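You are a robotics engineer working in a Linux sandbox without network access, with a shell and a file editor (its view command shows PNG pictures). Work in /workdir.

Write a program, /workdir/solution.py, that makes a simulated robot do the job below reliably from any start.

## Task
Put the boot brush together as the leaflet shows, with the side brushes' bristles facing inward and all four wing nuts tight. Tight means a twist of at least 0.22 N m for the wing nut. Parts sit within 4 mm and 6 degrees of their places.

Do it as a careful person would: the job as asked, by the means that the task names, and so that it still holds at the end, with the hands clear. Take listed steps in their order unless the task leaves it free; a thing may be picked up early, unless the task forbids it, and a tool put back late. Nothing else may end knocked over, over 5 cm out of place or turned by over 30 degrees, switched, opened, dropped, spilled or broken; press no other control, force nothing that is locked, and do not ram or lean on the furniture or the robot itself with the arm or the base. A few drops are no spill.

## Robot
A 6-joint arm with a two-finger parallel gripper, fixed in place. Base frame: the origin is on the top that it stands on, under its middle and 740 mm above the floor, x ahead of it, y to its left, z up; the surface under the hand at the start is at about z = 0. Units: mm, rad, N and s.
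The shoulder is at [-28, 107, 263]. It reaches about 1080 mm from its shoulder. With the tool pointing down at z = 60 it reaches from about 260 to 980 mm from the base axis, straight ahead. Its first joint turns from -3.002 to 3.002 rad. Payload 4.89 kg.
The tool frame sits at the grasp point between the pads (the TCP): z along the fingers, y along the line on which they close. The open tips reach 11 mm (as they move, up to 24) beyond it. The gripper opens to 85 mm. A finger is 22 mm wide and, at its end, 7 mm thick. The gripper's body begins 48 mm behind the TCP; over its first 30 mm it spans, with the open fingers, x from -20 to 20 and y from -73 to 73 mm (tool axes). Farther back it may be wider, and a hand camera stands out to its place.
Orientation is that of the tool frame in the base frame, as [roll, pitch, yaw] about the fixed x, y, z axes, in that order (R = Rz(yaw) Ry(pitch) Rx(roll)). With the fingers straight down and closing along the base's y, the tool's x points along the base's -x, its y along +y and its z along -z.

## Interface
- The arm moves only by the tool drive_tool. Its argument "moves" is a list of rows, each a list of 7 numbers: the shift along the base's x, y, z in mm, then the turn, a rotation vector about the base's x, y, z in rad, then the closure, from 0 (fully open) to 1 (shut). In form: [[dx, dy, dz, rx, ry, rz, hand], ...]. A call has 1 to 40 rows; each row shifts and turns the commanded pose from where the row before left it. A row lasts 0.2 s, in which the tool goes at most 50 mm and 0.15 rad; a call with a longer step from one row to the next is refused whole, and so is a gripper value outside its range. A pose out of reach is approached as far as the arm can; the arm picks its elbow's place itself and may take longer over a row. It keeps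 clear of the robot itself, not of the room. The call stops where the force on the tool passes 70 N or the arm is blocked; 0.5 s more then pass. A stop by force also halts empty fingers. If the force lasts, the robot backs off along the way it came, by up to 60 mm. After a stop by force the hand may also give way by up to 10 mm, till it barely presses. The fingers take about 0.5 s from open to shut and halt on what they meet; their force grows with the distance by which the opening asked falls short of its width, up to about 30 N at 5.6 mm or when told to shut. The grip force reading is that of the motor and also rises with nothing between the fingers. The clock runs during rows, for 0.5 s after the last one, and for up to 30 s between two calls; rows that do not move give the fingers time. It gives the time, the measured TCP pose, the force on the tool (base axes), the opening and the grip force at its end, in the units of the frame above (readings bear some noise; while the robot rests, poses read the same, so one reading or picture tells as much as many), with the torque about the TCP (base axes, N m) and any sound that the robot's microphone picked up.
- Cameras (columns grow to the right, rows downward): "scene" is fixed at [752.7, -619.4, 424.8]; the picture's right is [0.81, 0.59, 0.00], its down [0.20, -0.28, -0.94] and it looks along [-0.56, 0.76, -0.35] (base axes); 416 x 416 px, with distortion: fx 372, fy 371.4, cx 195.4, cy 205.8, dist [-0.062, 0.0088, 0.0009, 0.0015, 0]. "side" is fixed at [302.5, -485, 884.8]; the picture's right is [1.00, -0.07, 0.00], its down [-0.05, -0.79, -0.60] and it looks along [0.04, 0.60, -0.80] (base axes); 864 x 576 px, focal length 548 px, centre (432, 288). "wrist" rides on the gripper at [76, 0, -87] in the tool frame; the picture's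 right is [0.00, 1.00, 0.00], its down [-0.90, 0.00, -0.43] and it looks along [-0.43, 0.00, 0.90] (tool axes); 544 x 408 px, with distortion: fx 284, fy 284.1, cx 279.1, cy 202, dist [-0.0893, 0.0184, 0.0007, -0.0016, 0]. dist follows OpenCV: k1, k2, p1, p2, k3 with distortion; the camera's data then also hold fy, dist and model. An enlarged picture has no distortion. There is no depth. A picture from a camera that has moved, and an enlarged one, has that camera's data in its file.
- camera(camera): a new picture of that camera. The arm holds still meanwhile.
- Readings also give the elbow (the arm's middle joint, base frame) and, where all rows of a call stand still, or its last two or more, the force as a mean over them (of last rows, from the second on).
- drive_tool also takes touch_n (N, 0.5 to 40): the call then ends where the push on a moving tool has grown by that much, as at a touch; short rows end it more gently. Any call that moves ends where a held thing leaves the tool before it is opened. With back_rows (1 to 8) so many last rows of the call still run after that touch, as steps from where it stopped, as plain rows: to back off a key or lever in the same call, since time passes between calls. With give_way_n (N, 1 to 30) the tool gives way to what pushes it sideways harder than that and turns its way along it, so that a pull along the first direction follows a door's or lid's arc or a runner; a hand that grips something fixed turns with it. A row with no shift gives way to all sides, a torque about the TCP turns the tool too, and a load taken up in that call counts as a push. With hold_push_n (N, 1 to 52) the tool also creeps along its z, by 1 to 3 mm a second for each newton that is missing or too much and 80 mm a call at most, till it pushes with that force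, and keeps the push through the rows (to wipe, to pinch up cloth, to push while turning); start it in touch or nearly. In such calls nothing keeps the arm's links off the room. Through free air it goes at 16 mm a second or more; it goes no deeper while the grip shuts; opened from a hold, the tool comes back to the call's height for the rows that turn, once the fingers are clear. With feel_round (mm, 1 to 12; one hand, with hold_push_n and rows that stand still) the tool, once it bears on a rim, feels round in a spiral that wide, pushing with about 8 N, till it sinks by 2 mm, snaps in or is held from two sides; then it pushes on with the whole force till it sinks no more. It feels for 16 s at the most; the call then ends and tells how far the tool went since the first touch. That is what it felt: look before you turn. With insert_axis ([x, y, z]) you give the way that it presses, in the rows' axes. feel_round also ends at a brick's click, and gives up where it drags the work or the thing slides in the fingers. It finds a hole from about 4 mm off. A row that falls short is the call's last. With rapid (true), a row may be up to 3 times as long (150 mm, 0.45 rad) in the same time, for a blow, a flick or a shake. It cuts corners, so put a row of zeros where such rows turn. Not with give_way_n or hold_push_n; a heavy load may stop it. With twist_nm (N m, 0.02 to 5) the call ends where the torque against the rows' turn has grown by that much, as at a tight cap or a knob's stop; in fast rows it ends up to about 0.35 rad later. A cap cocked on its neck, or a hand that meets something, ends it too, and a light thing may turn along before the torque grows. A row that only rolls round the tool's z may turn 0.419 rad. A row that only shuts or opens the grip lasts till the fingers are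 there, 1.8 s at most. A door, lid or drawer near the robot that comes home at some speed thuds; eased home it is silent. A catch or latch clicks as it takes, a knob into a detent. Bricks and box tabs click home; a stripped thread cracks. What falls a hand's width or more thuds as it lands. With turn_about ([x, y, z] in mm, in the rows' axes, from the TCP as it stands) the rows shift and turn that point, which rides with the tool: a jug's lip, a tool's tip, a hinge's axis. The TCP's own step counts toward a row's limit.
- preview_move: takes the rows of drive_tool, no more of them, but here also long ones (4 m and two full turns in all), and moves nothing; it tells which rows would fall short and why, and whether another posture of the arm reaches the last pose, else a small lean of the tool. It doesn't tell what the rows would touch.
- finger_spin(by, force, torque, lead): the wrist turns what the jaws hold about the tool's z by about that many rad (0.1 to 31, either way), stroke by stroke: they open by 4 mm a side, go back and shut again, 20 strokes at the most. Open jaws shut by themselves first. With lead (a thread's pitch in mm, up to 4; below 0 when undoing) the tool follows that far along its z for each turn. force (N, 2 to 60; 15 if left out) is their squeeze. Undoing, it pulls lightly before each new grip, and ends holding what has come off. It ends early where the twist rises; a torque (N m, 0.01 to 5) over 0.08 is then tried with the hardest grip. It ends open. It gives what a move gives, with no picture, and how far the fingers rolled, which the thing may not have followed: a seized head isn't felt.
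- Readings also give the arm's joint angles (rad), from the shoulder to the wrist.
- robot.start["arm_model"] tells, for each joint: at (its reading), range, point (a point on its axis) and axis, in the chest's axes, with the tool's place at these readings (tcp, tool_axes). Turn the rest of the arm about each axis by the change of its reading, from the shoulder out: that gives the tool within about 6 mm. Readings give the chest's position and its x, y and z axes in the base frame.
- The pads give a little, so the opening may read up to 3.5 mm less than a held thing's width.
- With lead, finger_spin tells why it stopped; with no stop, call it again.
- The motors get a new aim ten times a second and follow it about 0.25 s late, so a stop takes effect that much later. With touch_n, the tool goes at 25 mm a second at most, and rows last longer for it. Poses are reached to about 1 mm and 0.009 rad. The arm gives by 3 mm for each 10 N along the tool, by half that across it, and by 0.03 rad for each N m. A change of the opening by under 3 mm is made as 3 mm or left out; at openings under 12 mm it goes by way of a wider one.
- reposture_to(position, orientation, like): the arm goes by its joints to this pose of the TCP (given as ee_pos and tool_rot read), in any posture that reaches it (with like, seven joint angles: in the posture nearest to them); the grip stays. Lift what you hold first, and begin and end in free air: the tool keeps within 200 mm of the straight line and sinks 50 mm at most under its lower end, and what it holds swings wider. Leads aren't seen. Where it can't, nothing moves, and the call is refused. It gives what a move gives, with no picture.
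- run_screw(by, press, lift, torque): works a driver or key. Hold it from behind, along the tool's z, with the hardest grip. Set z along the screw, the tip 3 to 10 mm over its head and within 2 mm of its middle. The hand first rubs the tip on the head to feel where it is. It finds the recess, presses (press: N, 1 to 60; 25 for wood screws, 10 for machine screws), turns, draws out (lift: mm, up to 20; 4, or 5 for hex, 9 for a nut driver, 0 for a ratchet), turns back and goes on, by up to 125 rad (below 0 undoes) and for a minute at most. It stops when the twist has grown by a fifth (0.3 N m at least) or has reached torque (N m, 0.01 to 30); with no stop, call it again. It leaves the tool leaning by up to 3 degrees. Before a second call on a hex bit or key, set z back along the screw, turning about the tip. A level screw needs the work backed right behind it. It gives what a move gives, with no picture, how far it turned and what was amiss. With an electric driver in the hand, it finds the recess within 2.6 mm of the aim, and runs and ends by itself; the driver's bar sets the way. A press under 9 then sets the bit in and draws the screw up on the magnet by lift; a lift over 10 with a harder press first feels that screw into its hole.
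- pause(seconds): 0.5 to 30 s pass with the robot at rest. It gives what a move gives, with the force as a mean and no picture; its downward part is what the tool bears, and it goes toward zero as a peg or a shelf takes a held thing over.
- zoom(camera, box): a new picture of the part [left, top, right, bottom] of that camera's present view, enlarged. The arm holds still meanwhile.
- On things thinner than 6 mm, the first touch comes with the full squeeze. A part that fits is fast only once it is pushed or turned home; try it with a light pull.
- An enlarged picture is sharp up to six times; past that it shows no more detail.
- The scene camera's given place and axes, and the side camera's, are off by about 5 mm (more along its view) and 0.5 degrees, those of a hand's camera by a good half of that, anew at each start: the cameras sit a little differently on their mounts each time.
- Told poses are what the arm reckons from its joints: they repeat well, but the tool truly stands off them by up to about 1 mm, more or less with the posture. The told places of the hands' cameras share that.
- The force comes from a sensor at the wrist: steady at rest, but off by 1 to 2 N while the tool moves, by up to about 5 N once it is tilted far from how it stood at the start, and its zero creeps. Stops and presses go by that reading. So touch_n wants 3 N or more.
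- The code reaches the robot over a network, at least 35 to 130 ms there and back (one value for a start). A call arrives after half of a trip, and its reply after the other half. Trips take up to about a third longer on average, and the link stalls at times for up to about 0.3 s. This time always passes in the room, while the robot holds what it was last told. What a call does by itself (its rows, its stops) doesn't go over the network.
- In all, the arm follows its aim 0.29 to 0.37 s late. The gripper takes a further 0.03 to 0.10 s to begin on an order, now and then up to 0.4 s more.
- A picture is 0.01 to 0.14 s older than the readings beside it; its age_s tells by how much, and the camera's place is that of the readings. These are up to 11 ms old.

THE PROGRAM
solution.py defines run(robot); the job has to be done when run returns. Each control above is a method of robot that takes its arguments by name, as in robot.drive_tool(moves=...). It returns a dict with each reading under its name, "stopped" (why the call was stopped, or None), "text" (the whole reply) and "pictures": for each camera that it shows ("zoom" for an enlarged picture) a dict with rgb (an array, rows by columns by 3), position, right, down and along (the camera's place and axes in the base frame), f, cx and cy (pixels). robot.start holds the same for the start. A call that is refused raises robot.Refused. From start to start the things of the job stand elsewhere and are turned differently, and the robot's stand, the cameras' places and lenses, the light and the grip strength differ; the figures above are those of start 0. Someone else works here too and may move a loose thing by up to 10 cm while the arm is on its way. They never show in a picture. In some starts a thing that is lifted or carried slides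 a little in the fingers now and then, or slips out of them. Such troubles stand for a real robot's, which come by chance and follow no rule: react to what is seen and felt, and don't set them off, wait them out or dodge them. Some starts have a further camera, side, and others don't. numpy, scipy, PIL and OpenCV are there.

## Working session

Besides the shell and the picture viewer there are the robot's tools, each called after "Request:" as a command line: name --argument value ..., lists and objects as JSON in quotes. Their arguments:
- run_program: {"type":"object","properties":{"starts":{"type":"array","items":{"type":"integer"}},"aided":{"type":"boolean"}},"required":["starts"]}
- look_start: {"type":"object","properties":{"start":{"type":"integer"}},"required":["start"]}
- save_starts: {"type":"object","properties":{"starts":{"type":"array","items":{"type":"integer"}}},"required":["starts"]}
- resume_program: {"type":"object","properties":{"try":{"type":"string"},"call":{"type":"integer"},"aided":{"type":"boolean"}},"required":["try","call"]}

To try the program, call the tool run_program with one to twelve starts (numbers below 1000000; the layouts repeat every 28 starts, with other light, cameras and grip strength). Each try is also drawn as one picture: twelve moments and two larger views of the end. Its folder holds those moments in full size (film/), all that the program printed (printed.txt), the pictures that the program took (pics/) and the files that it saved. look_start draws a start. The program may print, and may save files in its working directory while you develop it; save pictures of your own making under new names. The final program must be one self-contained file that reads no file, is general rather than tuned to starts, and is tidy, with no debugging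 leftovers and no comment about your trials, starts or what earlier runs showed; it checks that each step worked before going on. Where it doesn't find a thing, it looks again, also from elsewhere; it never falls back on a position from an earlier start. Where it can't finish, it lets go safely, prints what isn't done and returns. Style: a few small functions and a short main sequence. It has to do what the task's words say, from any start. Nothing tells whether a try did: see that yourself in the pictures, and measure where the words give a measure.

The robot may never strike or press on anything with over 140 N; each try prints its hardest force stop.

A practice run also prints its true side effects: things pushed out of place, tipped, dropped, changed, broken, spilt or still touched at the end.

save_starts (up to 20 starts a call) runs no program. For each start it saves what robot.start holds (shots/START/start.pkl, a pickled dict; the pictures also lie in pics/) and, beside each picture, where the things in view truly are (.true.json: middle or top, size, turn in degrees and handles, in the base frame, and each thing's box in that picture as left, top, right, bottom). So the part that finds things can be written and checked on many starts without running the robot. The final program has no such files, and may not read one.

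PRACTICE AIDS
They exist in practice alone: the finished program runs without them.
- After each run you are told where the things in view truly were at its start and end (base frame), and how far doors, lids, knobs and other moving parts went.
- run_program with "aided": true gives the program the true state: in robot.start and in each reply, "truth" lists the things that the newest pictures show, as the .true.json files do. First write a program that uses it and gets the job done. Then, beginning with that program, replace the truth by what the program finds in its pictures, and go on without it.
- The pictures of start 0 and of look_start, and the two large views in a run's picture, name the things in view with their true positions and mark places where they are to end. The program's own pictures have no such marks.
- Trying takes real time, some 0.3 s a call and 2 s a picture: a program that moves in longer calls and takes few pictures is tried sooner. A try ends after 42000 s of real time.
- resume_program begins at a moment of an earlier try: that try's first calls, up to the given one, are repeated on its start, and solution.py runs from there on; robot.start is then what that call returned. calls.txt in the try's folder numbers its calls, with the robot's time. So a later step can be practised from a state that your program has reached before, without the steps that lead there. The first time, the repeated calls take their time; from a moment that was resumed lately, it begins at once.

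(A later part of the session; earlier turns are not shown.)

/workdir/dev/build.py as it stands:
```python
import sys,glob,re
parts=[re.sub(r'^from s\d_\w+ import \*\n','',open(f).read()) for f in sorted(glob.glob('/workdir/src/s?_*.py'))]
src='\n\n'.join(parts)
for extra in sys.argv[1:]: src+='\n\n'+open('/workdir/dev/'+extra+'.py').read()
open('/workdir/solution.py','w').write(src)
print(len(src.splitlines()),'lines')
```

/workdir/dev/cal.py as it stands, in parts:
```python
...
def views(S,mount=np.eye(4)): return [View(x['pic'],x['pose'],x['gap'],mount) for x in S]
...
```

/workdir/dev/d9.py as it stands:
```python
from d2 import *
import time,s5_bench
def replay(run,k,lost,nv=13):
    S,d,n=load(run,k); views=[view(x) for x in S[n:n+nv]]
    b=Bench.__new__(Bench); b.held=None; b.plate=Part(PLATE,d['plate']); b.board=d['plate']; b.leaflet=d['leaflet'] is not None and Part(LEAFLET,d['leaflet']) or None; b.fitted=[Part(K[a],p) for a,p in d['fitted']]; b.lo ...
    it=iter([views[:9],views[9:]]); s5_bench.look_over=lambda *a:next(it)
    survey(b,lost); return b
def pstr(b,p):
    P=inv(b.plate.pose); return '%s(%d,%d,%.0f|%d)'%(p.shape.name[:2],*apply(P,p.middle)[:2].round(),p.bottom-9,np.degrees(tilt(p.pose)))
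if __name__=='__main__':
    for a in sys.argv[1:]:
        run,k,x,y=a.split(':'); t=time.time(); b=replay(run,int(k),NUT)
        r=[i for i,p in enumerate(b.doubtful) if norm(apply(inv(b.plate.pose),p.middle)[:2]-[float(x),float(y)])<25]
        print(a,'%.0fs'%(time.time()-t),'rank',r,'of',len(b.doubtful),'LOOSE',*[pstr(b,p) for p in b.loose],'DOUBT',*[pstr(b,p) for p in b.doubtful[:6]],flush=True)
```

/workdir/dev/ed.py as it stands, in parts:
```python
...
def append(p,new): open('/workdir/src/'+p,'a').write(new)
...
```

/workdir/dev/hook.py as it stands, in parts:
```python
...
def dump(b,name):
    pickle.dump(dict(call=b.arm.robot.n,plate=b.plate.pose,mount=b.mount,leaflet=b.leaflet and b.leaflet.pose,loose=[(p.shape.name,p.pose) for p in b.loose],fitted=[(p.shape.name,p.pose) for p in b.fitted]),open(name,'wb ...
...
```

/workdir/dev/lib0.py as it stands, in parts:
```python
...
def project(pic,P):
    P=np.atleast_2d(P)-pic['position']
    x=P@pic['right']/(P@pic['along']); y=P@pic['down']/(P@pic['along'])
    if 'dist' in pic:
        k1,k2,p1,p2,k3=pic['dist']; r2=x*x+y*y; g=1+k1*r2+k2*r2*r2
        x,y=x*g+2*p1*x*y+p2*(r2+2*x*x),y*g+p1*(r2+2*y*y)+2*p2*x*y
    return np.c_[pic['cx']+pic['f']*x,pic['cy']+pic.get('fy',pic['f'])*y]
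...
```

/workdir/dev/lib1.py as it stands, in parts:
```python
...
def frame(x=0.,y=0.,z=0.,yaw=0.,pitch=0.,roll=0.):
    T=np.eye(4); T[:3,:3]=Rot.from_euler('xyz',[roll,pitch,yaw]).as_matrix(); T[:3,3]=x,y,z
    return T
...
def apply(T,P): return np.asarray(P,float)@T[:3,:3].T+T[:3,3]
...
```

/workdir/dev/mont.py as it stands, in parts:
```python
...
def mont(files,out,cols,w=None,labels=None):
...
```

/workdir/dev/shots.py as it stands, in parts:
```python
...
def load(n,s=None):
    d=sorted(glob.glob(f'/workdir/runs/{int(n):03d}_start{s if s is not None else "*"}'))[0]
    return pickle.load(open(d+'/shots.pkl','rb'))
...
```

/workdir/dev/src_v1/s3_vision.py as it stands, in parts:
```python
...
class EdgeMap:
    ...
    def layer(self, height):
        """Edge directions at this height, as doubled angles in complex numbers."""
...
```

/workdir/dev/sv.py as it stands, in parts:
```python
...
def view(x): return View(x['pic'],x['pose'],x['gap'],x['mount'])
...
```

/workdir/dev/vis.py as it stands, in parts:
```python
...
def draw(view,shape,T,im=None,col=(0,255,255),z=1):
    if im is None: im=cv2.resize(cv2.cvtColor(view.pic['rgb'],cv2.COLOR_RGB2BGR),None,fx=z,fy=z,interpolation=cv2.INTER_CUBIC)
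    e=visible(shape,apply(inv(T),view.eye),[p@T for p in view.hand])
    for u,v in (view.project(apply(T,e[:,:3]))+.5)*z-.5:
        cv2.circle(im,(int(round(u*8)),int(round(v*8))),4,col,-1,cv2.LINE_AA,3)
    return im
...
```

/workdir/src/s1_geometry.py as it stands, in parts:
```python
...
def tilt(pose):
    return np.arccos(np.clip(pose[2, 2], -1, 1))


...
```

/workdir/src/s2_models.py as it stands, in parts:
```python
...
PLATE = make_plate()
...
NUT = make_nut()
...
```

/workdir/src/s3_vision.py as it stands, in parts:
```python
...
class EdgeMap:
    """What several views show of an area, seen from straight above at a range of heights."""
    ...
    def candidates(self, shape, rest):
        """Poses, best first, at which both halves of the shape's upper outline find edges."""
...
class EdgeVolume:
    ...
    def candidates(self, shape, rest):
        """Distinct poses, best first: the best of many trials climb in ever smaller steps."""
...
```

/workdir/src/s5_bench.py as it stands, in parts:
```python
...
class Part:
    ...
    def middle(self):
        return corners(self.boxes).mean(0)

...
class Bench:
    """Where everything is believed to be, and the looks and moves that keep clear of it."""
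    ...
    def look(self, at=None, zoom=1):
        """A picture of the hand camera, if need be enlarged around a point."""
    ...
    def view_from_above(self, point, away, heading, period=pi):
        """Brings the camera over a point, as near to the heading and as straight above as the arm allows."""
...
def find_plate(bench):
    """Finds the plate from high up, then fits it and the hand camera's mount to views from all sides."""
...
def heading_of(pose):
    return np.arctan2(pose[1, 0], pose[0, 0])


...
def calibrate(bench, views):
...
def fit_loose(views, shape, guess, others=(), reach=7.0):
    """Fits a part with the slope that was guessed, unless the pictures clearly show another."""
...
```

View /workdir/dev/m.png

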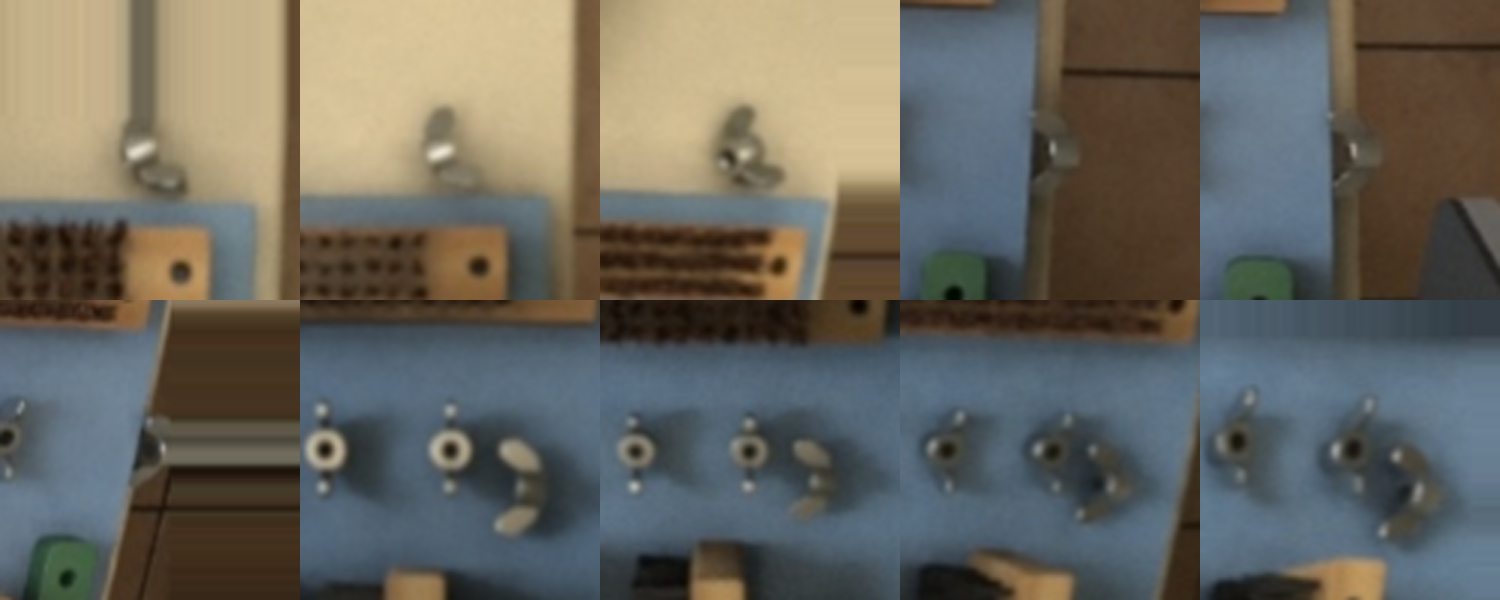

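```bash
cd /workdir/dev; cat ../src/s2_models.py | sed -n 1,200p; grep -E "SETBACK|REARR|SURVEY|INSPECT.*wing" ../runs/022_start42/log.txt | cut -c1-420; ls -d ../runs/*start{14,42,70,98,126,154}
```

```text
from s1_geometry import *
# ---------------------------------------------------------------- models of the parts and the hand

BOARD_TOP = 9.0
PLATE_TOP = 8.0
BRISTLE_TOP = 46.0
STUD_TOP = 117.0
STUDS = list(product((-105, 105), (-33, 63)))
PINS = [(x, y, STUD_TOP) for x, y in STUDS] + [(-105, 15, 19), (105, 15, 19), (-60, -72.5, 33), (60, -72.5, 33)]
TABLE = box((-900, 1200), (-1200, 1200), (-200, 0))
BOARD = box((-387, 387), (-197, 117), (-50, 0))
DOWN = frame(pitch=pi)


def circle(radius, x=0.0, y=0.0, sides=24):
    angles = np.arange(sides) * 2 * pi / sides
    return np.c_[x + radius * np.cos(angles), y + radius * np.sin(angles)]


def rectangle(length, width):
    return np.array([[1, 1], [-1, 1], [-1, -1], [1, -1]]) * [length / 2, width / 2]


class Shape:
    """A rigid thing: sampled edges to match, convex solids that hide edges, boxes to keep clear of, ways to rest.

    A row of `edges` holds a point, the tangent, the normals of the two faces, whether the edge shows
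    only as an outline, and its weight.
    """

    def __init__(self, name, boxes, **facts):
        self.name, self.boxes = name, np.array(boxes)
        self.edges, self.hull, self.solids, self.rests = np.zeros((0, 14)), np.zeros((0, 3)), [], []
        vars(self).update(facts)

    def add_prism(self, polygon, low, high, weights, pose=np.eye(4), spacing=4.0, solid=True):
        """The weights are those of the top rim, the bottom rim and the upright outlines."""
        following = np.roll(polygon, -1, 0)
        normals = np.c_[unit(following - polygon)[:, ::-1] * [1, -1], np.zeros(len(polygon))] * solid
        up, rows = np.array([0, 0, 1]), []
        for a, b, normal, previous in zip(polygon, following, normals, np.roll(normals, 1, 0)):
            lines = [((*a, high), (*b, high), up, normal, 0), ((*a, low), (*b, low), -up, normal, 0),
                     ((*a, low), (*a, high), previous, normal, 1)]
            for (start, end, first, second, outline), weight in zip(lines, weights):
                start, end = apply(pose, [start, end])
                count = max(1, round(norm(end - start) / spacing)) if weight else 0
                rows += [[*start + (end - start) * (k + 0.5) / count, *unit(end - start),
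                          *pose[:3, :3] @ first, *pose[:3, :3] @ second, outline, weight] for k in range(count)]
        self.edges = np.vstack([self.edges, *rows])
        self.hull = np.vstack([self.hull, apply(pose, [(*point, z) for point in polygon for z in (low, high)])])
        if solid:
            sides = np.c_[normals, -(normals[:, :2] * polygon).sum(1)]
            self.solids.append(np.vstack([sides, [0, 0, 1, -high], [0, 0, -1, low]]) @ inv(pose))
        return self

    def grounded(self, pose):
        """The pose shifted so that the thing stands on z = 0, centred on the origin."""
        points = apply(pose, self.hull)
        return frame(*-(points.min(0) + points.max(0))[:2] / 2, -points[:, 2].min()) @ pose

    def resting(self, turn, tips, width=None, tip_over=0.0):
        """A way to lie on a flat top, to be gripped along the top's y.

        `tips` are heights for the fingertips, `width` is the thing's width between them, and `tip_over`
        is a roll about the top's x after which the thing falls on toward upright.
        """
        pose = self.grounded(turn)
        return SimpleNamespace(pose=pose, tips=tips, width=width or np.ptp(apply(pose, self.hull)[:, 1]), tip_over=tip_over)


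def make_bar(name, count, size, hole, rests, bristles=(), twin=np.eye(4)):
    """A bar along x with two upright holes; its frame lies on its underside, midway between them.

    `twin` turns a brush so that its body stays where it is and its bristles point the other way.
    """
    length, width, height = size
    body = box((-length / 2, length / 2), (-width / 2, width / 2), (0, height))
    bar = Shape(name, [body, *bristles], count=count, height=height, hole=hole, twin=twin)
    bar.add_prism(rectangle(length - 0.3, width - 0.3), 0.3, height - 0.2, (1, 0.3, 0.5))
    for x in (-hole, hole):
        bar.add_prism(circle(4.9, x, sides=16), 0, height, (1.5, 1.5, 0), solid=False)
    bar.solids += [faces(block) for block in bristles]
    bar.hull = corners(bar.boxes)
    bar.rests = [bar.resting(frame(roll=roll), *facts) for roll, *facts in rests]
    return bar


def make_nut():
    """The wings spread along x; the frame lies on the underside of the hub."""
    nut = Shape("wing nut", [box((-8.3, 8.3), (-8.3, 8.3), (0, 12.5)), box((-20.3, 20.3), (-1.8, 1.8), (4.5, 20.5))],
                count=4, height=12.5, hole=0, twin=np.eye(4))
    nut.add_prism(circle(8.3, sides=36), 0.3, 12.2, (1, 1, 1), spacing=1.5)
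    nut.add_prism(circle(4.4), 0, 12.5, (1, 1, 0), solid=False)
    wing = np.array([(8.3, 3), (13.7, 4.5), (20.3, 13), (20, 19.5), (17.65, 20.5), (13.7, 20.2), (8.3, 12.85)])
    for yaw in (0, pi):
        nut.add_prism(wing, -1.75, 1.75, (1, 1, 1), frame(yaw=yaw, roll=pi / 2), spacing=1.5)
    lying = [frame(roll=pi / 2) @ frame(yaw=spin) for spin in (-0.33, 0.33)]
    nut.rests = [nut.resting(np.eye(4), (3.5,)), *(nut.resting(turn, (1.5,)) for turn in (*lying, frame(roll=2.255)))]
    return nut


def make_plate():
    posts = [box((x - 4, x + 4), (y - 4, y + 4), (0, top)) for x, y, top in PINS]
    plate = Shape("plate", [box((-135, 135), (-87, 87), (0, PLATE_TOP)), *posts])
    plate.add_prism(rectangle(270, 174), 0, 6.3, (1, 0, 0), spacing=6)
    for x, y, top in PINS:
        plate.add_prism(circle(3, x, y, 20), top - 1, top, (1, 0, 0))
        plate.add_prism(circle(3.9, x, y, 48), 6.6, top - 2, (0, 0, 1), spacing=6)
    return plate


def make_leaflet():
    panel = frame(y=-96, roll=-pi / 6) @ [box((-210, 210), (0, 150), (0, 306)), box((-210, 210), (-12, 150), (60, 306))]
    return Shape("leaflet", panel).add_prism(np.array([(-96, 0), (96, 0), (57, 265)]), -210, 210, (1, 1, 1),
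                                             frame(yaw=pi / 2, roll=pi / 2), spacing=8)


PLATE = make_plate()
LEAFLET = make_leaflet()
SOLE = make_bar("sole brush", 3, (234, 36, 14), 105, [(0, (17, 24), 30), (1.69, (22,), None, -0.9), (pi, (26,), None, -0.9)],
                [box((-86, 86), (-15, 15), (14, 38))], frame(z=14, pitch=pi))
RAIL = make_bar("spacer rail", 2, (136, 28, 30), 48, [(0, (16, 24.5)), (pi / 2, (18,), None, -0.95)])
SIDE = make_bar("side brush", 2, (136, 24, 45), 48, [(0, (18, 29)), (pi / 2, (17,), None, -1.0), (-pi / 2, (36,), None, 0.9)],
                [box((-62, 62), (12, 42), (4, 41))], frame(yaw=pi))
TOP = make_bar("top bar", 2, (136, 28, 12), 48, [(0, (2.5,)), (pi / 2, (17,), None, -0.7)])
SCRAPER = make_bar("mud scraper bar", 1, (150, 16, 40), 60, [(0, (18, 26)), (pi / 2, (2.5,), None, -pi / 2)])
NUT = make_nut()
STUD = Shape("stud", []).add_prism(circle(3), -1, 0, (1, 0, 0))
KINDS = (SOLE, RAIL, SIDE, TOP, SCRAPER, NUT)


def fingertip(gap):
    """How far the fingertips reach beyond the TCP at this opening."""
    return np.sqrt(57.5 ** 2 - (gap / 2 - 5.5) ** 2) - 33.3


def hand_boxes(gap):
    """The hand in the tool frame: the two pads first, then their links, the body and the camera."""
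    pad, tip = gap / 2, fingertip(gap)
    finger = [box((-11, 11), (pad, pad + 7), (tip - 38, tip)), box((-8, 8), (pad + 7, pad + 13.5), (tip - 39, tip - 15)),
              box((-18, 18), (pad + 1, pad + 31), (tip - 66, tip - 34)), box((-20, 20), (0, 63 + pad / 4), (-86, -46))]
    fingers = [frame(yaw=yaw) @ block for block in finger for yaw in (0, pi)]
    return np.array([*fingers, box((-38, 38), (-42, 42), (-170, -76)), box((38, 100), (-20, 20), (-125, -78))])
  49.7 SURVEY shots 6 cpu 41 spac(-190,30,-0.8|89|0) side(288,45,-0.0|-91|0) mud (271,-90,-0.9|0|0) side(-282,52,-0.7|-79|0) spac(190,30,-0.1|90|0) sole(0,-148,-1.4|0|0) sole(245,-163,-0.7|0|0) sole(-245,-162,-1.2|0|0) top (350,30,0.2|90|0) top (-351,30,-1.5|90|0) wing(-235,-111,-0.1|-110|98) wing(-190,-90,-1.6|90|0) wing(-300,-90,-1.8|90|0)
 457.0 INSPECT wing(-190,-90,-0.7|90|0) shots 60
 606.2 INSPECT wing(-300,-91,-1.4|90|0) shots 66
 744.4 INSPECT wing(-234,-110,-1.2|-109|89) shots 72
 777.0 REARRANGE wing(-234,-110,-1.2|-109|89) True gap 27.6 -> wing(-239,-44,0.0|145|24)
 783.7 INSPECT wing(-241,-55,-0.8|177|0) shots 75
 923.3 SETBACK no wing nut can be taken take/fit_nut/do_step/<lambda>/persist/assemble/_run_code/_ru
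 993.8 SURVEY shots 81 cpu 79 wing(-395,-86,-10.2|98|90)
1032.3 INSPECT wing(-395,-85,-9.6|97|90) shots 94
1062.2 REARRANGE wing(-395,-85,-9.6|97|90) True gap 13.6 -> wing(-326,-95,-0.0|52|90)
1068.9 INSPECT wing(-321,-98,-0.5|133|91) shots 97
1101.3 REARRANGE wing(-321,-98,-0.5|133|91) True gap 16.0 -> wing(-322,-100,0.0|80|25)
1108.2 INSPECT wing(-331,-98,-0.8|-162|0) shots 100
../runs/022_start42ls: cannot access '../runs/*start14': No such file or directory
ls: cannot access '../runs/*start70': No such file or directory
ls: cannot access '../runs/*start98': No such file or directory
ls: cannot access '../runs/*start126': No such file or directory
ls: cannot access '../runs/*start154': No such file or directory
```

```bash
cd /workdir/dev; cat > d24.py <<'E'
from d9 import *
S,d,n=load('030_start210',0); views=[view(x) for x in S[n:n+9]]; P=d['plate']; t=np.array([27,414,8.])
b=Bench.__new__(Bench); b.plate=Part(PLATE,P)
em=EdgeMap(views,P@frame(0,-100),(960,720))
for rest in NUT.rests:
    c=em.candidates(NUT,rest.pose); r=[i for i,g in enumerate(c) if norm(Part(NUT,g).middle[:2]-t[:2])<15]
    print(round(tilt(rest.pose),2),len(c),r,[(round(q,2),pstr(b,p)) for q,p in (fit_loose(views,NUT,c[i]) for i in r)])
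best=[]
for rest in NUT.rests:
  for yaw in np.arange(0,2*pi,.4):
    g=frame(yaw=yaw)@rest.pose; g=frame(*(t-Part(NUT,g).middle)[:2])@g
    q,p=fit_loose(views,NUT,g,(),4); best.append((q,p))
best.sort(key=lambda r:-r[0]); print([(round(q,2),pstr(b,p)) for q,p in best[:5]])
ims=[]
for h in (-3,0,3,6):
    e=EdgeMap(views,P@frame(-380,-85),(160,160),2.); l=e.layer(h); ims.append(cv2.resize(cv2.cvtColor(np.dstack([(np.angle(l)/pi*90+90),0*abs(l)+255,abs(l)*255]).astype(np.uint8),cv2.COLOR_HSV2BGR),(400,400),interpolation=cv2.INTER_NEAREST))
for v in views[:2]:
    u=v.project(t)*6; ims.append(cv2.getRectSubPix(draw(v,[(NUT,best[0][1].pose)],6),(400,400),tuple(map(float,u))))
mont(ims,'/workdir/dev/m.png',4,w=400)
E
python3 d24.py
```

```text
0.0 61 [17, 55] [(np.float64(0.24), 'wi(-394,-85,-1|0)'), (np.float64(0.29), 'wi(-391,-72,1|0)')]
1.57 191 [42, 71] [(np.float64(0.3), 'wi(-390,-71,3|89)'), (np.float64(0.36), 'wi(-393,-93,-2|89)')]
1.57 209 [57, 121] [(np.float64(0.28), 'wi(-394,-73,-0|90)'), (np.float64(0.26), 'wi(-398,-98,2|90)')]
2.26 49 [] []
[(np.float64(0.51), 'wi(-396,-86,-11|102)'), (np.float64(0.46), 'wi(-398,-85,-16|103)'), (np.float64(0.46), 'wi(-398,-85,-16|103)'), (np.float64(0.46), 'wi(-395,-84,-9|90)'), (np.float64(0.41), 'wi(-397,-83,-10|90)')]
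```

View /workdir/dev/m.png

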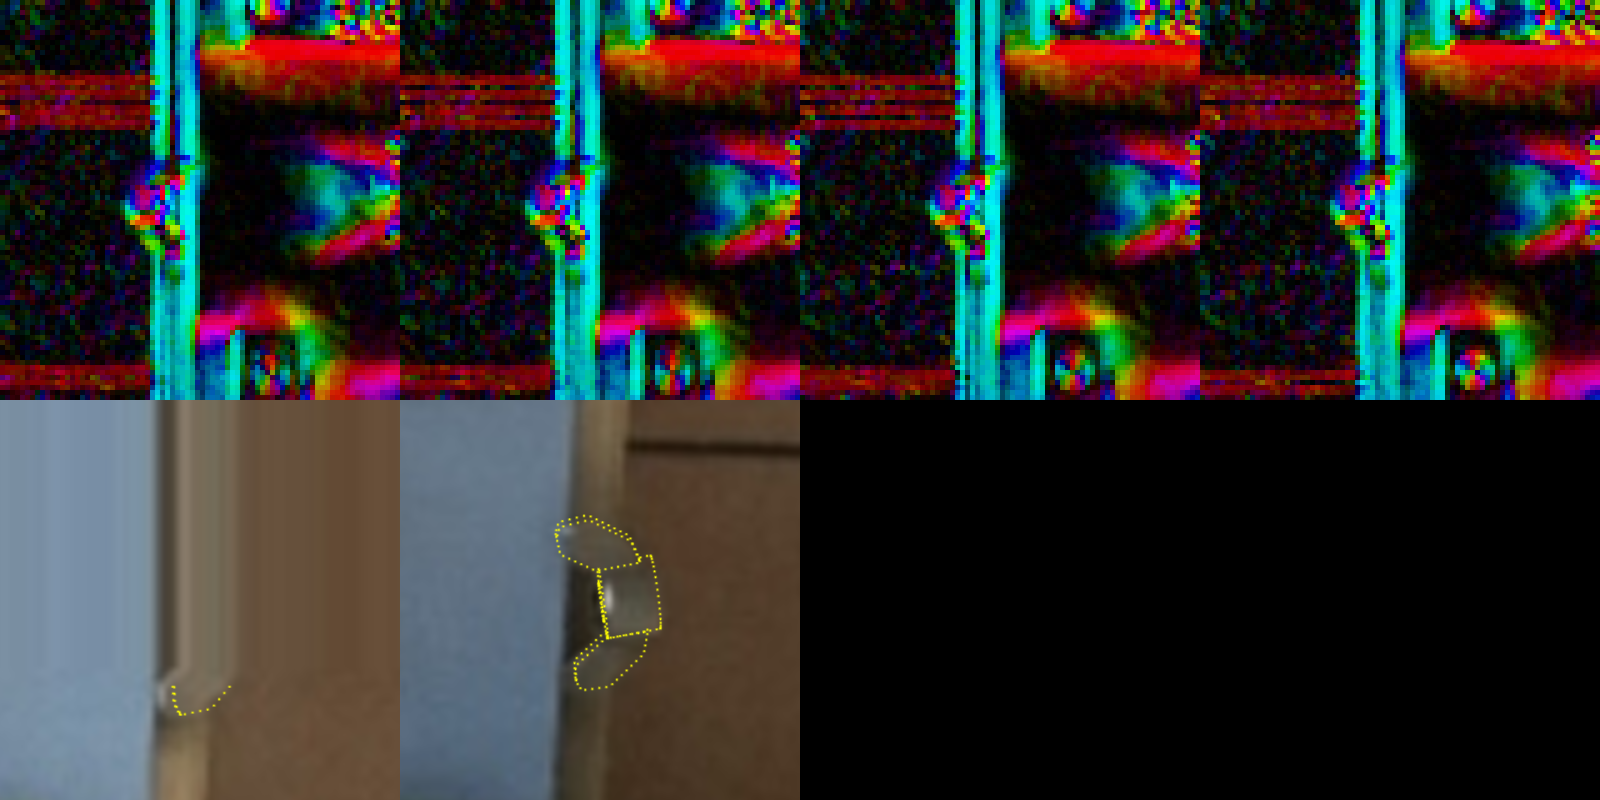

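```bash
cd /workdir/dev; cat > e18.py <<'E'
def experiment(robot):
    b=Bench(robot)
    calibrate(b,find_plate(b))
    spots = ((-290, 90), (-290, -70), (-290, -230), (0, -150), (0, 30), (290, 90), (290, -70), (290, -230), (270, -360))
    for x,y in spots:
        p=apply(b.board,[x,y,20]); b.view_from_above(p,290,heading_of(b.board)+pi/2,pi); b.look(); b.look(p,2)
    dump(b,'survey6.pkl')
E
cd ..; python3 dev/build.py hook e18
```

```text
1483 lines
```

Request:
run_program --starts '[210,207,214,182,200,238]'

```text
start 210: the program ran to its end; ended at 52 s after 52 calls; force stops 0; side effects: none; picture: runs/031_start210/film.png
truly, at the start (base frame, mm): mud scraper bar middle [491.0, -60.0, 29.0], turned -45.0 degrees; sole brush middle [260.0, 90.0, 28.0], turned -45.0 degrees; sole brush middle [76.0, 253.0, 28.0], turned -45.0 degrees; sole brush middle [423.0, -93.0, 28.0], turned -45.0 degrees; spacer rail middle [251.0, 350.0, 24.0], turned -45.0 degrees; side brush middle [203.0, 430.0, 32.0], turned -34.0 degrees; top bar middle [138.0, 463.0, 15.0], turned -45.0 degrees; spacer rail middle [520.0, 81.0, 24.0], turned -45.0 degrees; side brush middle [601.0, 23.0, 32.0], turned -46.0 degrees; top bar middle [633.0, -32.0, 15.0], turned -45.0 degrees; wing nut middle [27.0, 414.0, 8.0], turned 52.0 degrees; wing nut middle [88.0, 343.0, 19.0], turned 45.0 degrees; wing nut middle [119.0, 283.0, 18.0], turned -155.0 degrees; wing nut middle [166.0, 265.0, 19.0], turned 45.0 degrees; pink baby bottle middle [516.0, -85.0, -149.0], turned -45.0 degrees
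truly, at the end (base frame, mm): mud scraper bar middle [491.0, -60.0, 29.0], turned -45.0 degrees; sole brush middle [260.0, 90.0, 28.0], turned -45.0 degrees; sole brush middle [76.0, 253.0, 28.0], turned -45.0 degrees; sole brush middle [423.0, -93.0, 28.0], turned -45.0 degrees; spacer rail middle [251.0, 350.0, 24.0], turned -45.0 degrees; side brush middle [203.0, 430.0, 32.0], turned -34.0 degrees; top bar middle [138.0, 463.0, 15.0], turned -45.0 degrees; spacer rail middle [520.0, 81.0, 24.0], turned -45.0 degrees; side brush middle [601.0, 23.0, 32.0], turned -46.0 degrees; top bar middle [633.0, -32.0, 15.0], turned -45.0 degrees; wing nut middle [27.0, 414.0, 8.0], turned 52.0 degrees; wing nut middle [88.0, 343.0, 19.0], turned 45.0 degrees; wing nut middle [119.0, 283.0, 18.0], turned -155.0 degrees; wing nut middle [166.0, 265.0, 19.0], turned 45.0 degrees
real 80 s, cpu 8 s, sim 52 s, 24 pictures

start 207: the program ran to its end; ended at 57 s after 52 calls; force stops 0; side effects: none; picture: runs/031_start207/film.png
truly, at the start (base frame, mm): mud scraper bar middle [456.0, -25.0, 29.0], turned -45.0 degrees; sole brush middle [224.0, 125.0, 28.0], turned -45.0 degrees; sole brush middle [41.0, 288.0, 28.0], turned -45.0 degrees; sole brush middle [385.0, -109.0, 27.0], turned -55.0 degrees; spacer rail middle [204.0, 378.0, 24.0], turned 137.0 degrees; side brush middle [159.0, 442.0, 32.0], turned -45.0 degrees; top bar middle [103.0, 498.0, 15.0], turned -45.0 degrees; spacer rail middle [484.0, 129.0, 24.0], turned -40.0 degrees; side brush middle [541.0, 60.0, 32.0], turned 135.0 degrees; top bar middle [617.0, 13.0, 15.0], turned 152.0 degrees; wing nut middle [-62.0, 316.0, 8.0], turned -111.0 degrees; wing nut middle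 [42.0, 419.0, 18.0], turned -37.0 degrees; wing nut middle [92.0, 339.0, 19.0], turned 45.0 degrees; wing nut middle [131.0, 300.0, 19.0], turned 45.0 degrees
truly, at the end (base frame, mm): mud scraper bar middle [456.0, -25.0, 29.0], turned -45.0 degrees; sole brush middle [224.0, 125.0, 28.0], turned -45.0 degrees; sole brush middle [41.0, 288.0, 28.0], turned -45.0 degrees; sole brush middle [385.0, -109.0, 27.0], turned -55.0 degrees; spacer rail middle [204.0, 378.0, 24.0], turned 137.0 degrees; side brush middle [159.0, 442.0, 32.0], turned -45.0 degrees; top bar middle [103.0, 498.0, 15.0], turned -45.0 degrees; spacer rail middle [484.0, 129.0, 24.0], turned -40.0 degrees; side brush middle [541.0, 60.0, 32.0], turned 135.0 degrees; top bar middle [617.0, 13.0, 15.0], turned 152.0 degrees; wing nut middle [-62.0, 316.0, 8.0], turned -111.0 degrees; wing nut middle [42.0, 419.0, 18.0], turned -37.0 degrees; wing nut middle [92.0, 339.0, 19.0], turned 45.0 degrees; wing nut middle [131.0, 300.0, 19.0], turned 45.0 degrees
real 90 s, cpu 8 s, sim 57 s, 24 pictures

start 214: the program ran to its end; ended at 57 s after 52 calls; force stops 0; side effects: none; picture: runs/031_start214/film.png
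truly, at the start (base frame, mm): mud scraper bar middle [116.0, -296.0, 20.0], turned 110.0 degrees; sole brush middle [247.0, -70.0, 28.0], turned -90.0 degrees; sole brush middle [233.0, 175.0, 28.0], turned -90.0 degrees; sole brush middle [252.0, -322.0, 28.0], turned -90.0 degrees; spacer rail middle [425.0, 120.0, 24.0], turned -90.0 degrees; side brush middle [425.0, 200.0, 32.0], turned -90.0 degrees; top bar middle [462.0, 268.0, 15.0], turned -102.0 degrees; spacer rail middle [425.0, -260.0, 24.0], turned -90.0 degrees; side brush middle [425.0, -340.0, 32.0], turned 90.0 degrees; top bar middle [425.0, -420.0, 15.0], turned -90.0 degrees; wing nut middle [321.0, 262.0, 18.0], turned -2.0 degrees; wing nut middle [305.0, 230.0, 19.0], turned 0.0 degrees; wing nut middle [305.0, 175.0, 19.0], turned 0.0 degrees; wing nut middle [305.0, 120.0, 19.0], turned 0.0 degrees; boot brush leaflet middle [627.0, -73.0, 133.0], turned -89.0 degrees; folded green t-shirt middle [877.0, 193.0, 36.0], turned 91.0 degrees
truly, at the end (base frame, mm): mud scraper bar middle [116.0, -296.0, 20.0], turned 110.0 degrees; sole brush middle [247.0, -70.0, 28.0], turned -90.0 degrees; sole brush middle [233.0, 175.0, 28.0], turned -90.0 degrees; sole brush middle [252.0, -322.0, 28.0], turned -90.0 degrees; spacer rail middle [425.0, 120.0, 24.0], turned -90.0 degrees; side brush middle [425.0, 200.0, 32.0], turned -90.0 degrees; top bar middle [462.0, 268.0, 15.0], turned -102.0 degrees; spacer rail middle [425.0, -260.0, 24.0], turned -90.0 degrees; side brush middle [425.0, -340.0, 32.0], turned 90.0 degrees; top bar middle [425.0, -420.0, 15.0], turned -90.0 degrees; wing nut middle [321.0, 262.0, 18.0], turned -2.0 degrees; wing nut middle [305.0, 230.0, 19.0], turned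 0.0 degrees; wing nut middle [305.0, 175.0, 19.0], turned 0.0 degrees; wing nut middle [305.0, 120.0, 19.0], turned 0.0 degrees
real 84 s, cpu 7 s, sim 56 s, 24 pictures

start 182: the program ran to its end; ended at 58 s after 52 calls; force stops 0; side effects: none; picture: runs/031_start182/film.png
truly, at the start (base frame, mm): mud scraper bar middle [491.0, -60.0, 29.0], turned -45.0 degrees; sole brush middle [260.0, 90.0, 28.0], turned -45.0 degrees; sole brush middle [76.0, 253.0, 28.0], turned -45.0 degrees; sole brush middle [423.0, -93.0, 28.0], turned -45.0 degrees; spacer rail middle [251.0, 350.0, 24.0], turned -45.0 degrees; side brush middle [203.0, 430.0, 32.0], turned -34.0 degrees; top bar middle [138.0, 463.0, 15.0], turned -45.0 degrees; spacer rail middle [520.0, 81.0, 24.0], turned -45.0 degrees; side brush middle [601.0, 22.0, 32.0], turned -47.0 degrees; top bar middle [633.0, -32.0, 15.0], turned -45.0 degrees; wing nut middle [27.0, 414.0, 8.0], turned 52.0 degrees; wing nut middle [88.0, 343.0, 19.0], turned 45.0 degrees; wing nut middle [119.0, 283.0, 18.0], turned -155.0 degrees; wing nut middle [166.0, 265.0, 19.0], turned 45.0 degrees; boot brush leaflet middle [527.0, 357.0, 133.0], turned -45.0 degrees; boot brush plate middle [364.0, 194.0, 67.0], turned -45.0 degrees
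truly, at the end (base frame, mm): mud scraper bar middle [491.0, -60.0, 29.0], turned -45.0 degrees; sole brush middle [260.0, 90.0, 28.0], turned -45.0 degrees; sole brush middle [76.0, 253.0, 28.0], turned -45.0 degrees; sole brush middle [423.0, -93.0, 28.0], turned -45.0 degrees; spacer rail middle [251.0, 350.0, 24.0], turned -45.0 degrees; side brush middle [203.0, 430.0, 32.0], turned -34.0 degrees; top bar middle [138.0, 463.0, 15.0], turned -45.0 degrees; spacer rail middle [520.0, 81.0, 24.0], turned -45.0 degrees; side brush middle [601.0, 22.0, 32.0], turned -47.0 degrees; top bar middle [633.0, -32.0, 15.0], turned -45.0 degrees; wing nut middle [27.0, 414.0, 8.0], turned 52.0 degrees; wing nut middle [88.0, 343.0, 19.0], turned 45.0 degrees; wing nut middle [119.0, 283.0, 18.0], turned -155.0 degrees; wing nut middle [166.0, 265.0, 19.0], turned 45.0 degrees
real 77 s, cpu 7 s, sim 57 s, 24 pictures

start 200: the program ran to its end; ended at 58 s after 52 calls; force stops 0; side effects: none; picture: runs/031_start200/film.png
truly, at the start (base frame, mm): mud scraper bar middle [349.0, -160.0, 20.0], turned 145.0 degrees; sole brush middle [224.0, 125.0, 28.0], turned -45.0 degrees; sole brush middle [41.0, 288.0, 28.0], turned -45.0 degrees; sole brush middle [387.0, -58.0, 28.0], turned -45.0 degrees; spacer rail middle [216.0, 385.0, 24.0], turned -45.0 degrees; side brush middle [159.0, 442.0, 32.0], turned -45.0 degrees; top bar middle [103.0, 498.0, 15.0], turned -45.0 degrees; spacer rail middle [484.0, 117.0, 24.0], turned -45.0 degrees; side brush middle [541.0, 60.0, 32.0], turned 135.0 degrees; top bar middle [591.0, -31.0, 15.0], turned -59.0 degrees; wing nut middle [33.0, 389.0, 18.0], turned -17.0 degrees; wing nut middle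 [178.0, 562.0, 8.0], turned -29.0 degrees; wing nut middle [92.0, 339.0, 19.0], turned 45.0 degrees; wing nut middle [122.0, 305.0, 18.0], turned -83.0 degrees; boot brush plate middle [329.0, 230.0, 67.0], turned -45.0 degrees; blue work board middle [301.0, 201.0, 5.0], turned -45.0 degrees
truly, at the end (base frame, mm): mud scraper bar middle [349.0, -160.0, 20.0], turned 145.0 degrees; sole brush middle [224.0, 125.0, 28.0], turned -45.0 degrees; sole brush middle [41.0, 288.0, 28.0], turned -45.0 degrees; sole brush middle [387.0, -58.0, 28.0], turned -45.0 degrees; spacer rail middle [216.0, 385.0, 24.0], turned -45.0 degrees; side brush middle [159.0, 442.0, 32.0], turned -45.0 degrees; top bar middle [103.0, 498.0, 15.0], turned -45.0 degrees; spacer rail middle [484.0, 117.0, 24.0], turned -45.0 degrees; side brush middle [541.0, 60.0, 32.0], turned 135.0 degrees; top bar middle [591.0, -31.0, 15.0], turned -59.0 degrees; wing nut middle [33.0, 389.0, 18.0], turned -17.0 degrees; wing nut middle [178.0, 562.0, 8.0], turned -29.0 degrees; wing nut middle [92.0, 339.0, 19.0], turned 45.0 degrees; wing nut middle [122.0, 305.0, 18.0], turned -83.0 degrees
real 84 s, cpu 8 s, sim 58 s, 24 pictures

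start 238: the program ran to its end; ended at 54 s after 52 calls; force stops 0; side effects: none; picture: runs/031_start238/film.png
truly, at the start (base frame, mm): mud scraper bar middle [491.0, -60.0, 29.0], turned -45.0 degrees; sole brush middle [260.0, 90.0, 28.0], turned -45.0 degrees; sole brush middle [76.0, 253.0, 28.0], turned -45.0 degrees; sole brush middle [423.0, -93.0, 28.0], turned -45.0 degrees; spacer rail middle [251.0, 350.0, 24.0], turned -45.0 degrees; side brush middle [203.0, 430.0, 32.0], turned -34.0 degrees; top bar middle [138.0, 463.0, 15.0], turned -45.0 degrees; spacer rail middle [520.0, 81.0, 24.0], turned -45.0 degrees; side brush middle [601.0, 22.0, 32.0], turned -47.0 degrees; top bar middle [633.0, -32.0, 15.0], turned -45.0 degrees; wing nut middle [27.0, 414.0, 8.0], turned 52.0 degrees; wing nut middle [88.0, 343.0, 19.0], turned 45.0 degrees; wing nut middle [119.0, 283.0, 18.0], turned -155.0 degrees; wing nut middle [166.0, 265.0, 19.0], turned 45.0 degrees; boot brush leaflet middle [527.0, 357.0, 133.0], turned -45.0 degrees; boot brush plate middle [364.0, 194.0, 67.0], turned -45.0 degrees
truly, at the end (base frame, mm): mud scraper bar middle [491.0, -60.0, 29.0], turned -45.0 degrees; sole brush middle [260.0, 90.0, 28.0], turned -45.0 degrees; sole brush middle [76.0, 253.0, 28.0], turned -45.0 degrees; sole brush middle [423.0, -93.0, 28.0], turned -45.0 degrees; spacer rail middle [251.0, 350.0, 24.0], turned -45.0 degrees; side brush middle [203.0, 430.0, 32.0], turned -34.0 degrees; top bar middle [138.0, 463.0, 15.0], turned -45.0 degrees; spacer rail middle [520.0, 81.0, 24.0], turned -45.0 degrees; side brush middle [601.0, 22.0, 32.0], turned -47.0 degrees; top bar middle [633.0, -32.0, 15.0], turned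 -45.0 degrees; wing nut middle [27.0, 414.0, 8.0], turned 52.0 degrees; wing nut middle [88.0, 343.0, 19.0], turned 45.0 degrees; wing nut middle [119.0, 283.0, 18.0], turned -155.0 degrees; wing nut middle [166.0, 265.0, 19.0], turned 45.0 degrees
real 73 s, cpu 7 s, sim 54 s, 24 pictures
```

```bash
cd /workdir/dev; cat > d25.py <<'E'
from d9 import *
L14=[[27,414],[88,343],[119,283],[166,265]]
T={210:L14,182:L14,238:L14,207:[[-62,316],[42,419],[92,339],[131,300]],214:[[321,262],[305,230],[305,175],[305,120]],200:[[33,389],[178,562],[92,339],[122,305]]}
for s in map(int,sys.argv[1:]):
    S,d,n=load('031_start%d'%s,0); V=[view(x) for x in S[n:]]; P=d['plate']; W,Z=V[::2],V[1::2]
    for name,views,cell in (('wide2',W,2.),('zoom2',Z,2.),('zoom1.3',Z,1.3)):
        t0=time.time(); em=EdgeMap(views,P@frame(0,-100),(960,720),cell); C=[em.candidates(NUT,r.pose)[:60] for r in NUT.rests]; t1=time.time()
        near=lambda g,t:norm(Part(NUT,g).middle[:2]-t)<9
        ranks=[min([i for c in C for i,g in enumerate(c) if near(g,t)],default=-1) for t in T[s]]
        F=[fit_loose(views,NUT,g) for c in C for g in c[:14]]
        q=[round(float(max([q for q,p in F if near(p.pose,t)],default=0)),2) for t in T[s]]
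        false=sorted([round(float(q),2) for q,p in F if all(norm(p.middle[:2]-t)>25 for t in T[s])])[::-1][:4]
        print(s,name,'ranks',ranks,'q',q,'false',false,'%.0f+%.0fs'%(t1-t0,time.time()-t1),flush=True)
E
(timeout 570 python3 d25.py 210 182 238 > o1.txt &  timeout 570 python3 d25.py 207 214 200 > o2.txt; wait); cat o1.txt o2.txt
```

```text
210 wide2 ranks [18, 1, 0, 0] q [0.0, 0.63, 0.65, 0.66] false [0.41, 0.38, 0.36, 0.36] 8+14s
210 zoom2 ranks [3, 0, 0, 1] q [0.5, 0.56, 0.75, 0.46] false [0.37, 0.37, 0.37, 0.37] 7+9s
210 zoom1.3 ranks [2, 0, 0, 1] q [0.5, 0.56, 0.75, 0.67] false [0.46, 0.41, 0.39, 0.37] 22+10s
182 wide2 ranks [23, 0, 0, 0] q [0.0, 0.61, 0.65, 0.66] false [0.4, 0.39, 0.38, 0.36] 8+13s
182 zoom2 ranks [37, 0, 0, 1] q [0.0, 0.59, 0.75, 0.69] false [0.37, 0.36, 0.36, 0.36] 7+10s
182 zoom1.3 ranks [1, 1, 0, 0] q [0.51, 0.59, 0.76, 0.69] false [0.43, 0.42, 0.41, 0.39] 19+9s
238 wide2 ranks [22, 1, 0, 0] q [0.0, 0.59, 0.64, 0.65] false [0.41, 0.38, 0.36, 0.35] 7+12s
238 zoom2 ranks [15, 0, 0, 1] q [0.0, 0.57, 0.66, 0.66] false [0.4, 0.39, 0.35, 0.35] 7+9s
238 zoom1.3 ranks [1, 0, 0, 1] q [0.47, 0.57, 0.69, 0.66] false [0.43, 0.41, 0.38, 0.36] 20+9s
207 wide2 ranks [2, 0, 0, 1] q [0.47, 0.56, 0.55, 0.54] false [0.39, 0.36, 0.34, 0.33] 8+13s
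207 zoom2 ranks [1, 0, 1, 0] q [0.39, 0.62, 0.49, 0.59] false [0.37, 0.37, 0.34, 0.34] 7+11s
207 zoom1.3 ranks [2, 0, 0, 0] q [0.39, 0.62, 0.49, 0.59] false [0.44, 0.38, 0.38, 0.37] 20+10s
214 wide2 ranks [0, 0, 1, 2] q [0.58, 0.38, 0.52, 0.42] false [0.36, 0.35, 0.33, 0.33] 8+13s
214 zoom2 ranks [0, 0, 1, 2] q [0.71, 0.65, 0.62, 0.44] false [0.34, 0.33, 0.31, 0.31] 7+9s
214 zoom1.3 ranks [0, 0, 1, 1] q [0.71, 0.65, 0.62, 0.44] false [0.43, 0.42, 0.42, 0.41] 19+10s
200 wide2 ranks [0, 2, 0, 0] q [0.69, 0.67, 0.67, 0.66] false [0.45, 0.41, 0.39, 0.37] 7+12s
200 zoom2 ranks [0, 2, 0, 0] q [0.8, 0.49, 0.62, 0.71] false [0.39, 0.38, 0.37, 0.37] 7+10s
200 zoom1.3 ranks [0, 2, 0, 0] q [0.8, 0.49, 0.62, 0.71] false [0.53, 0.53, 0.42, 0.4] 19+9s
```

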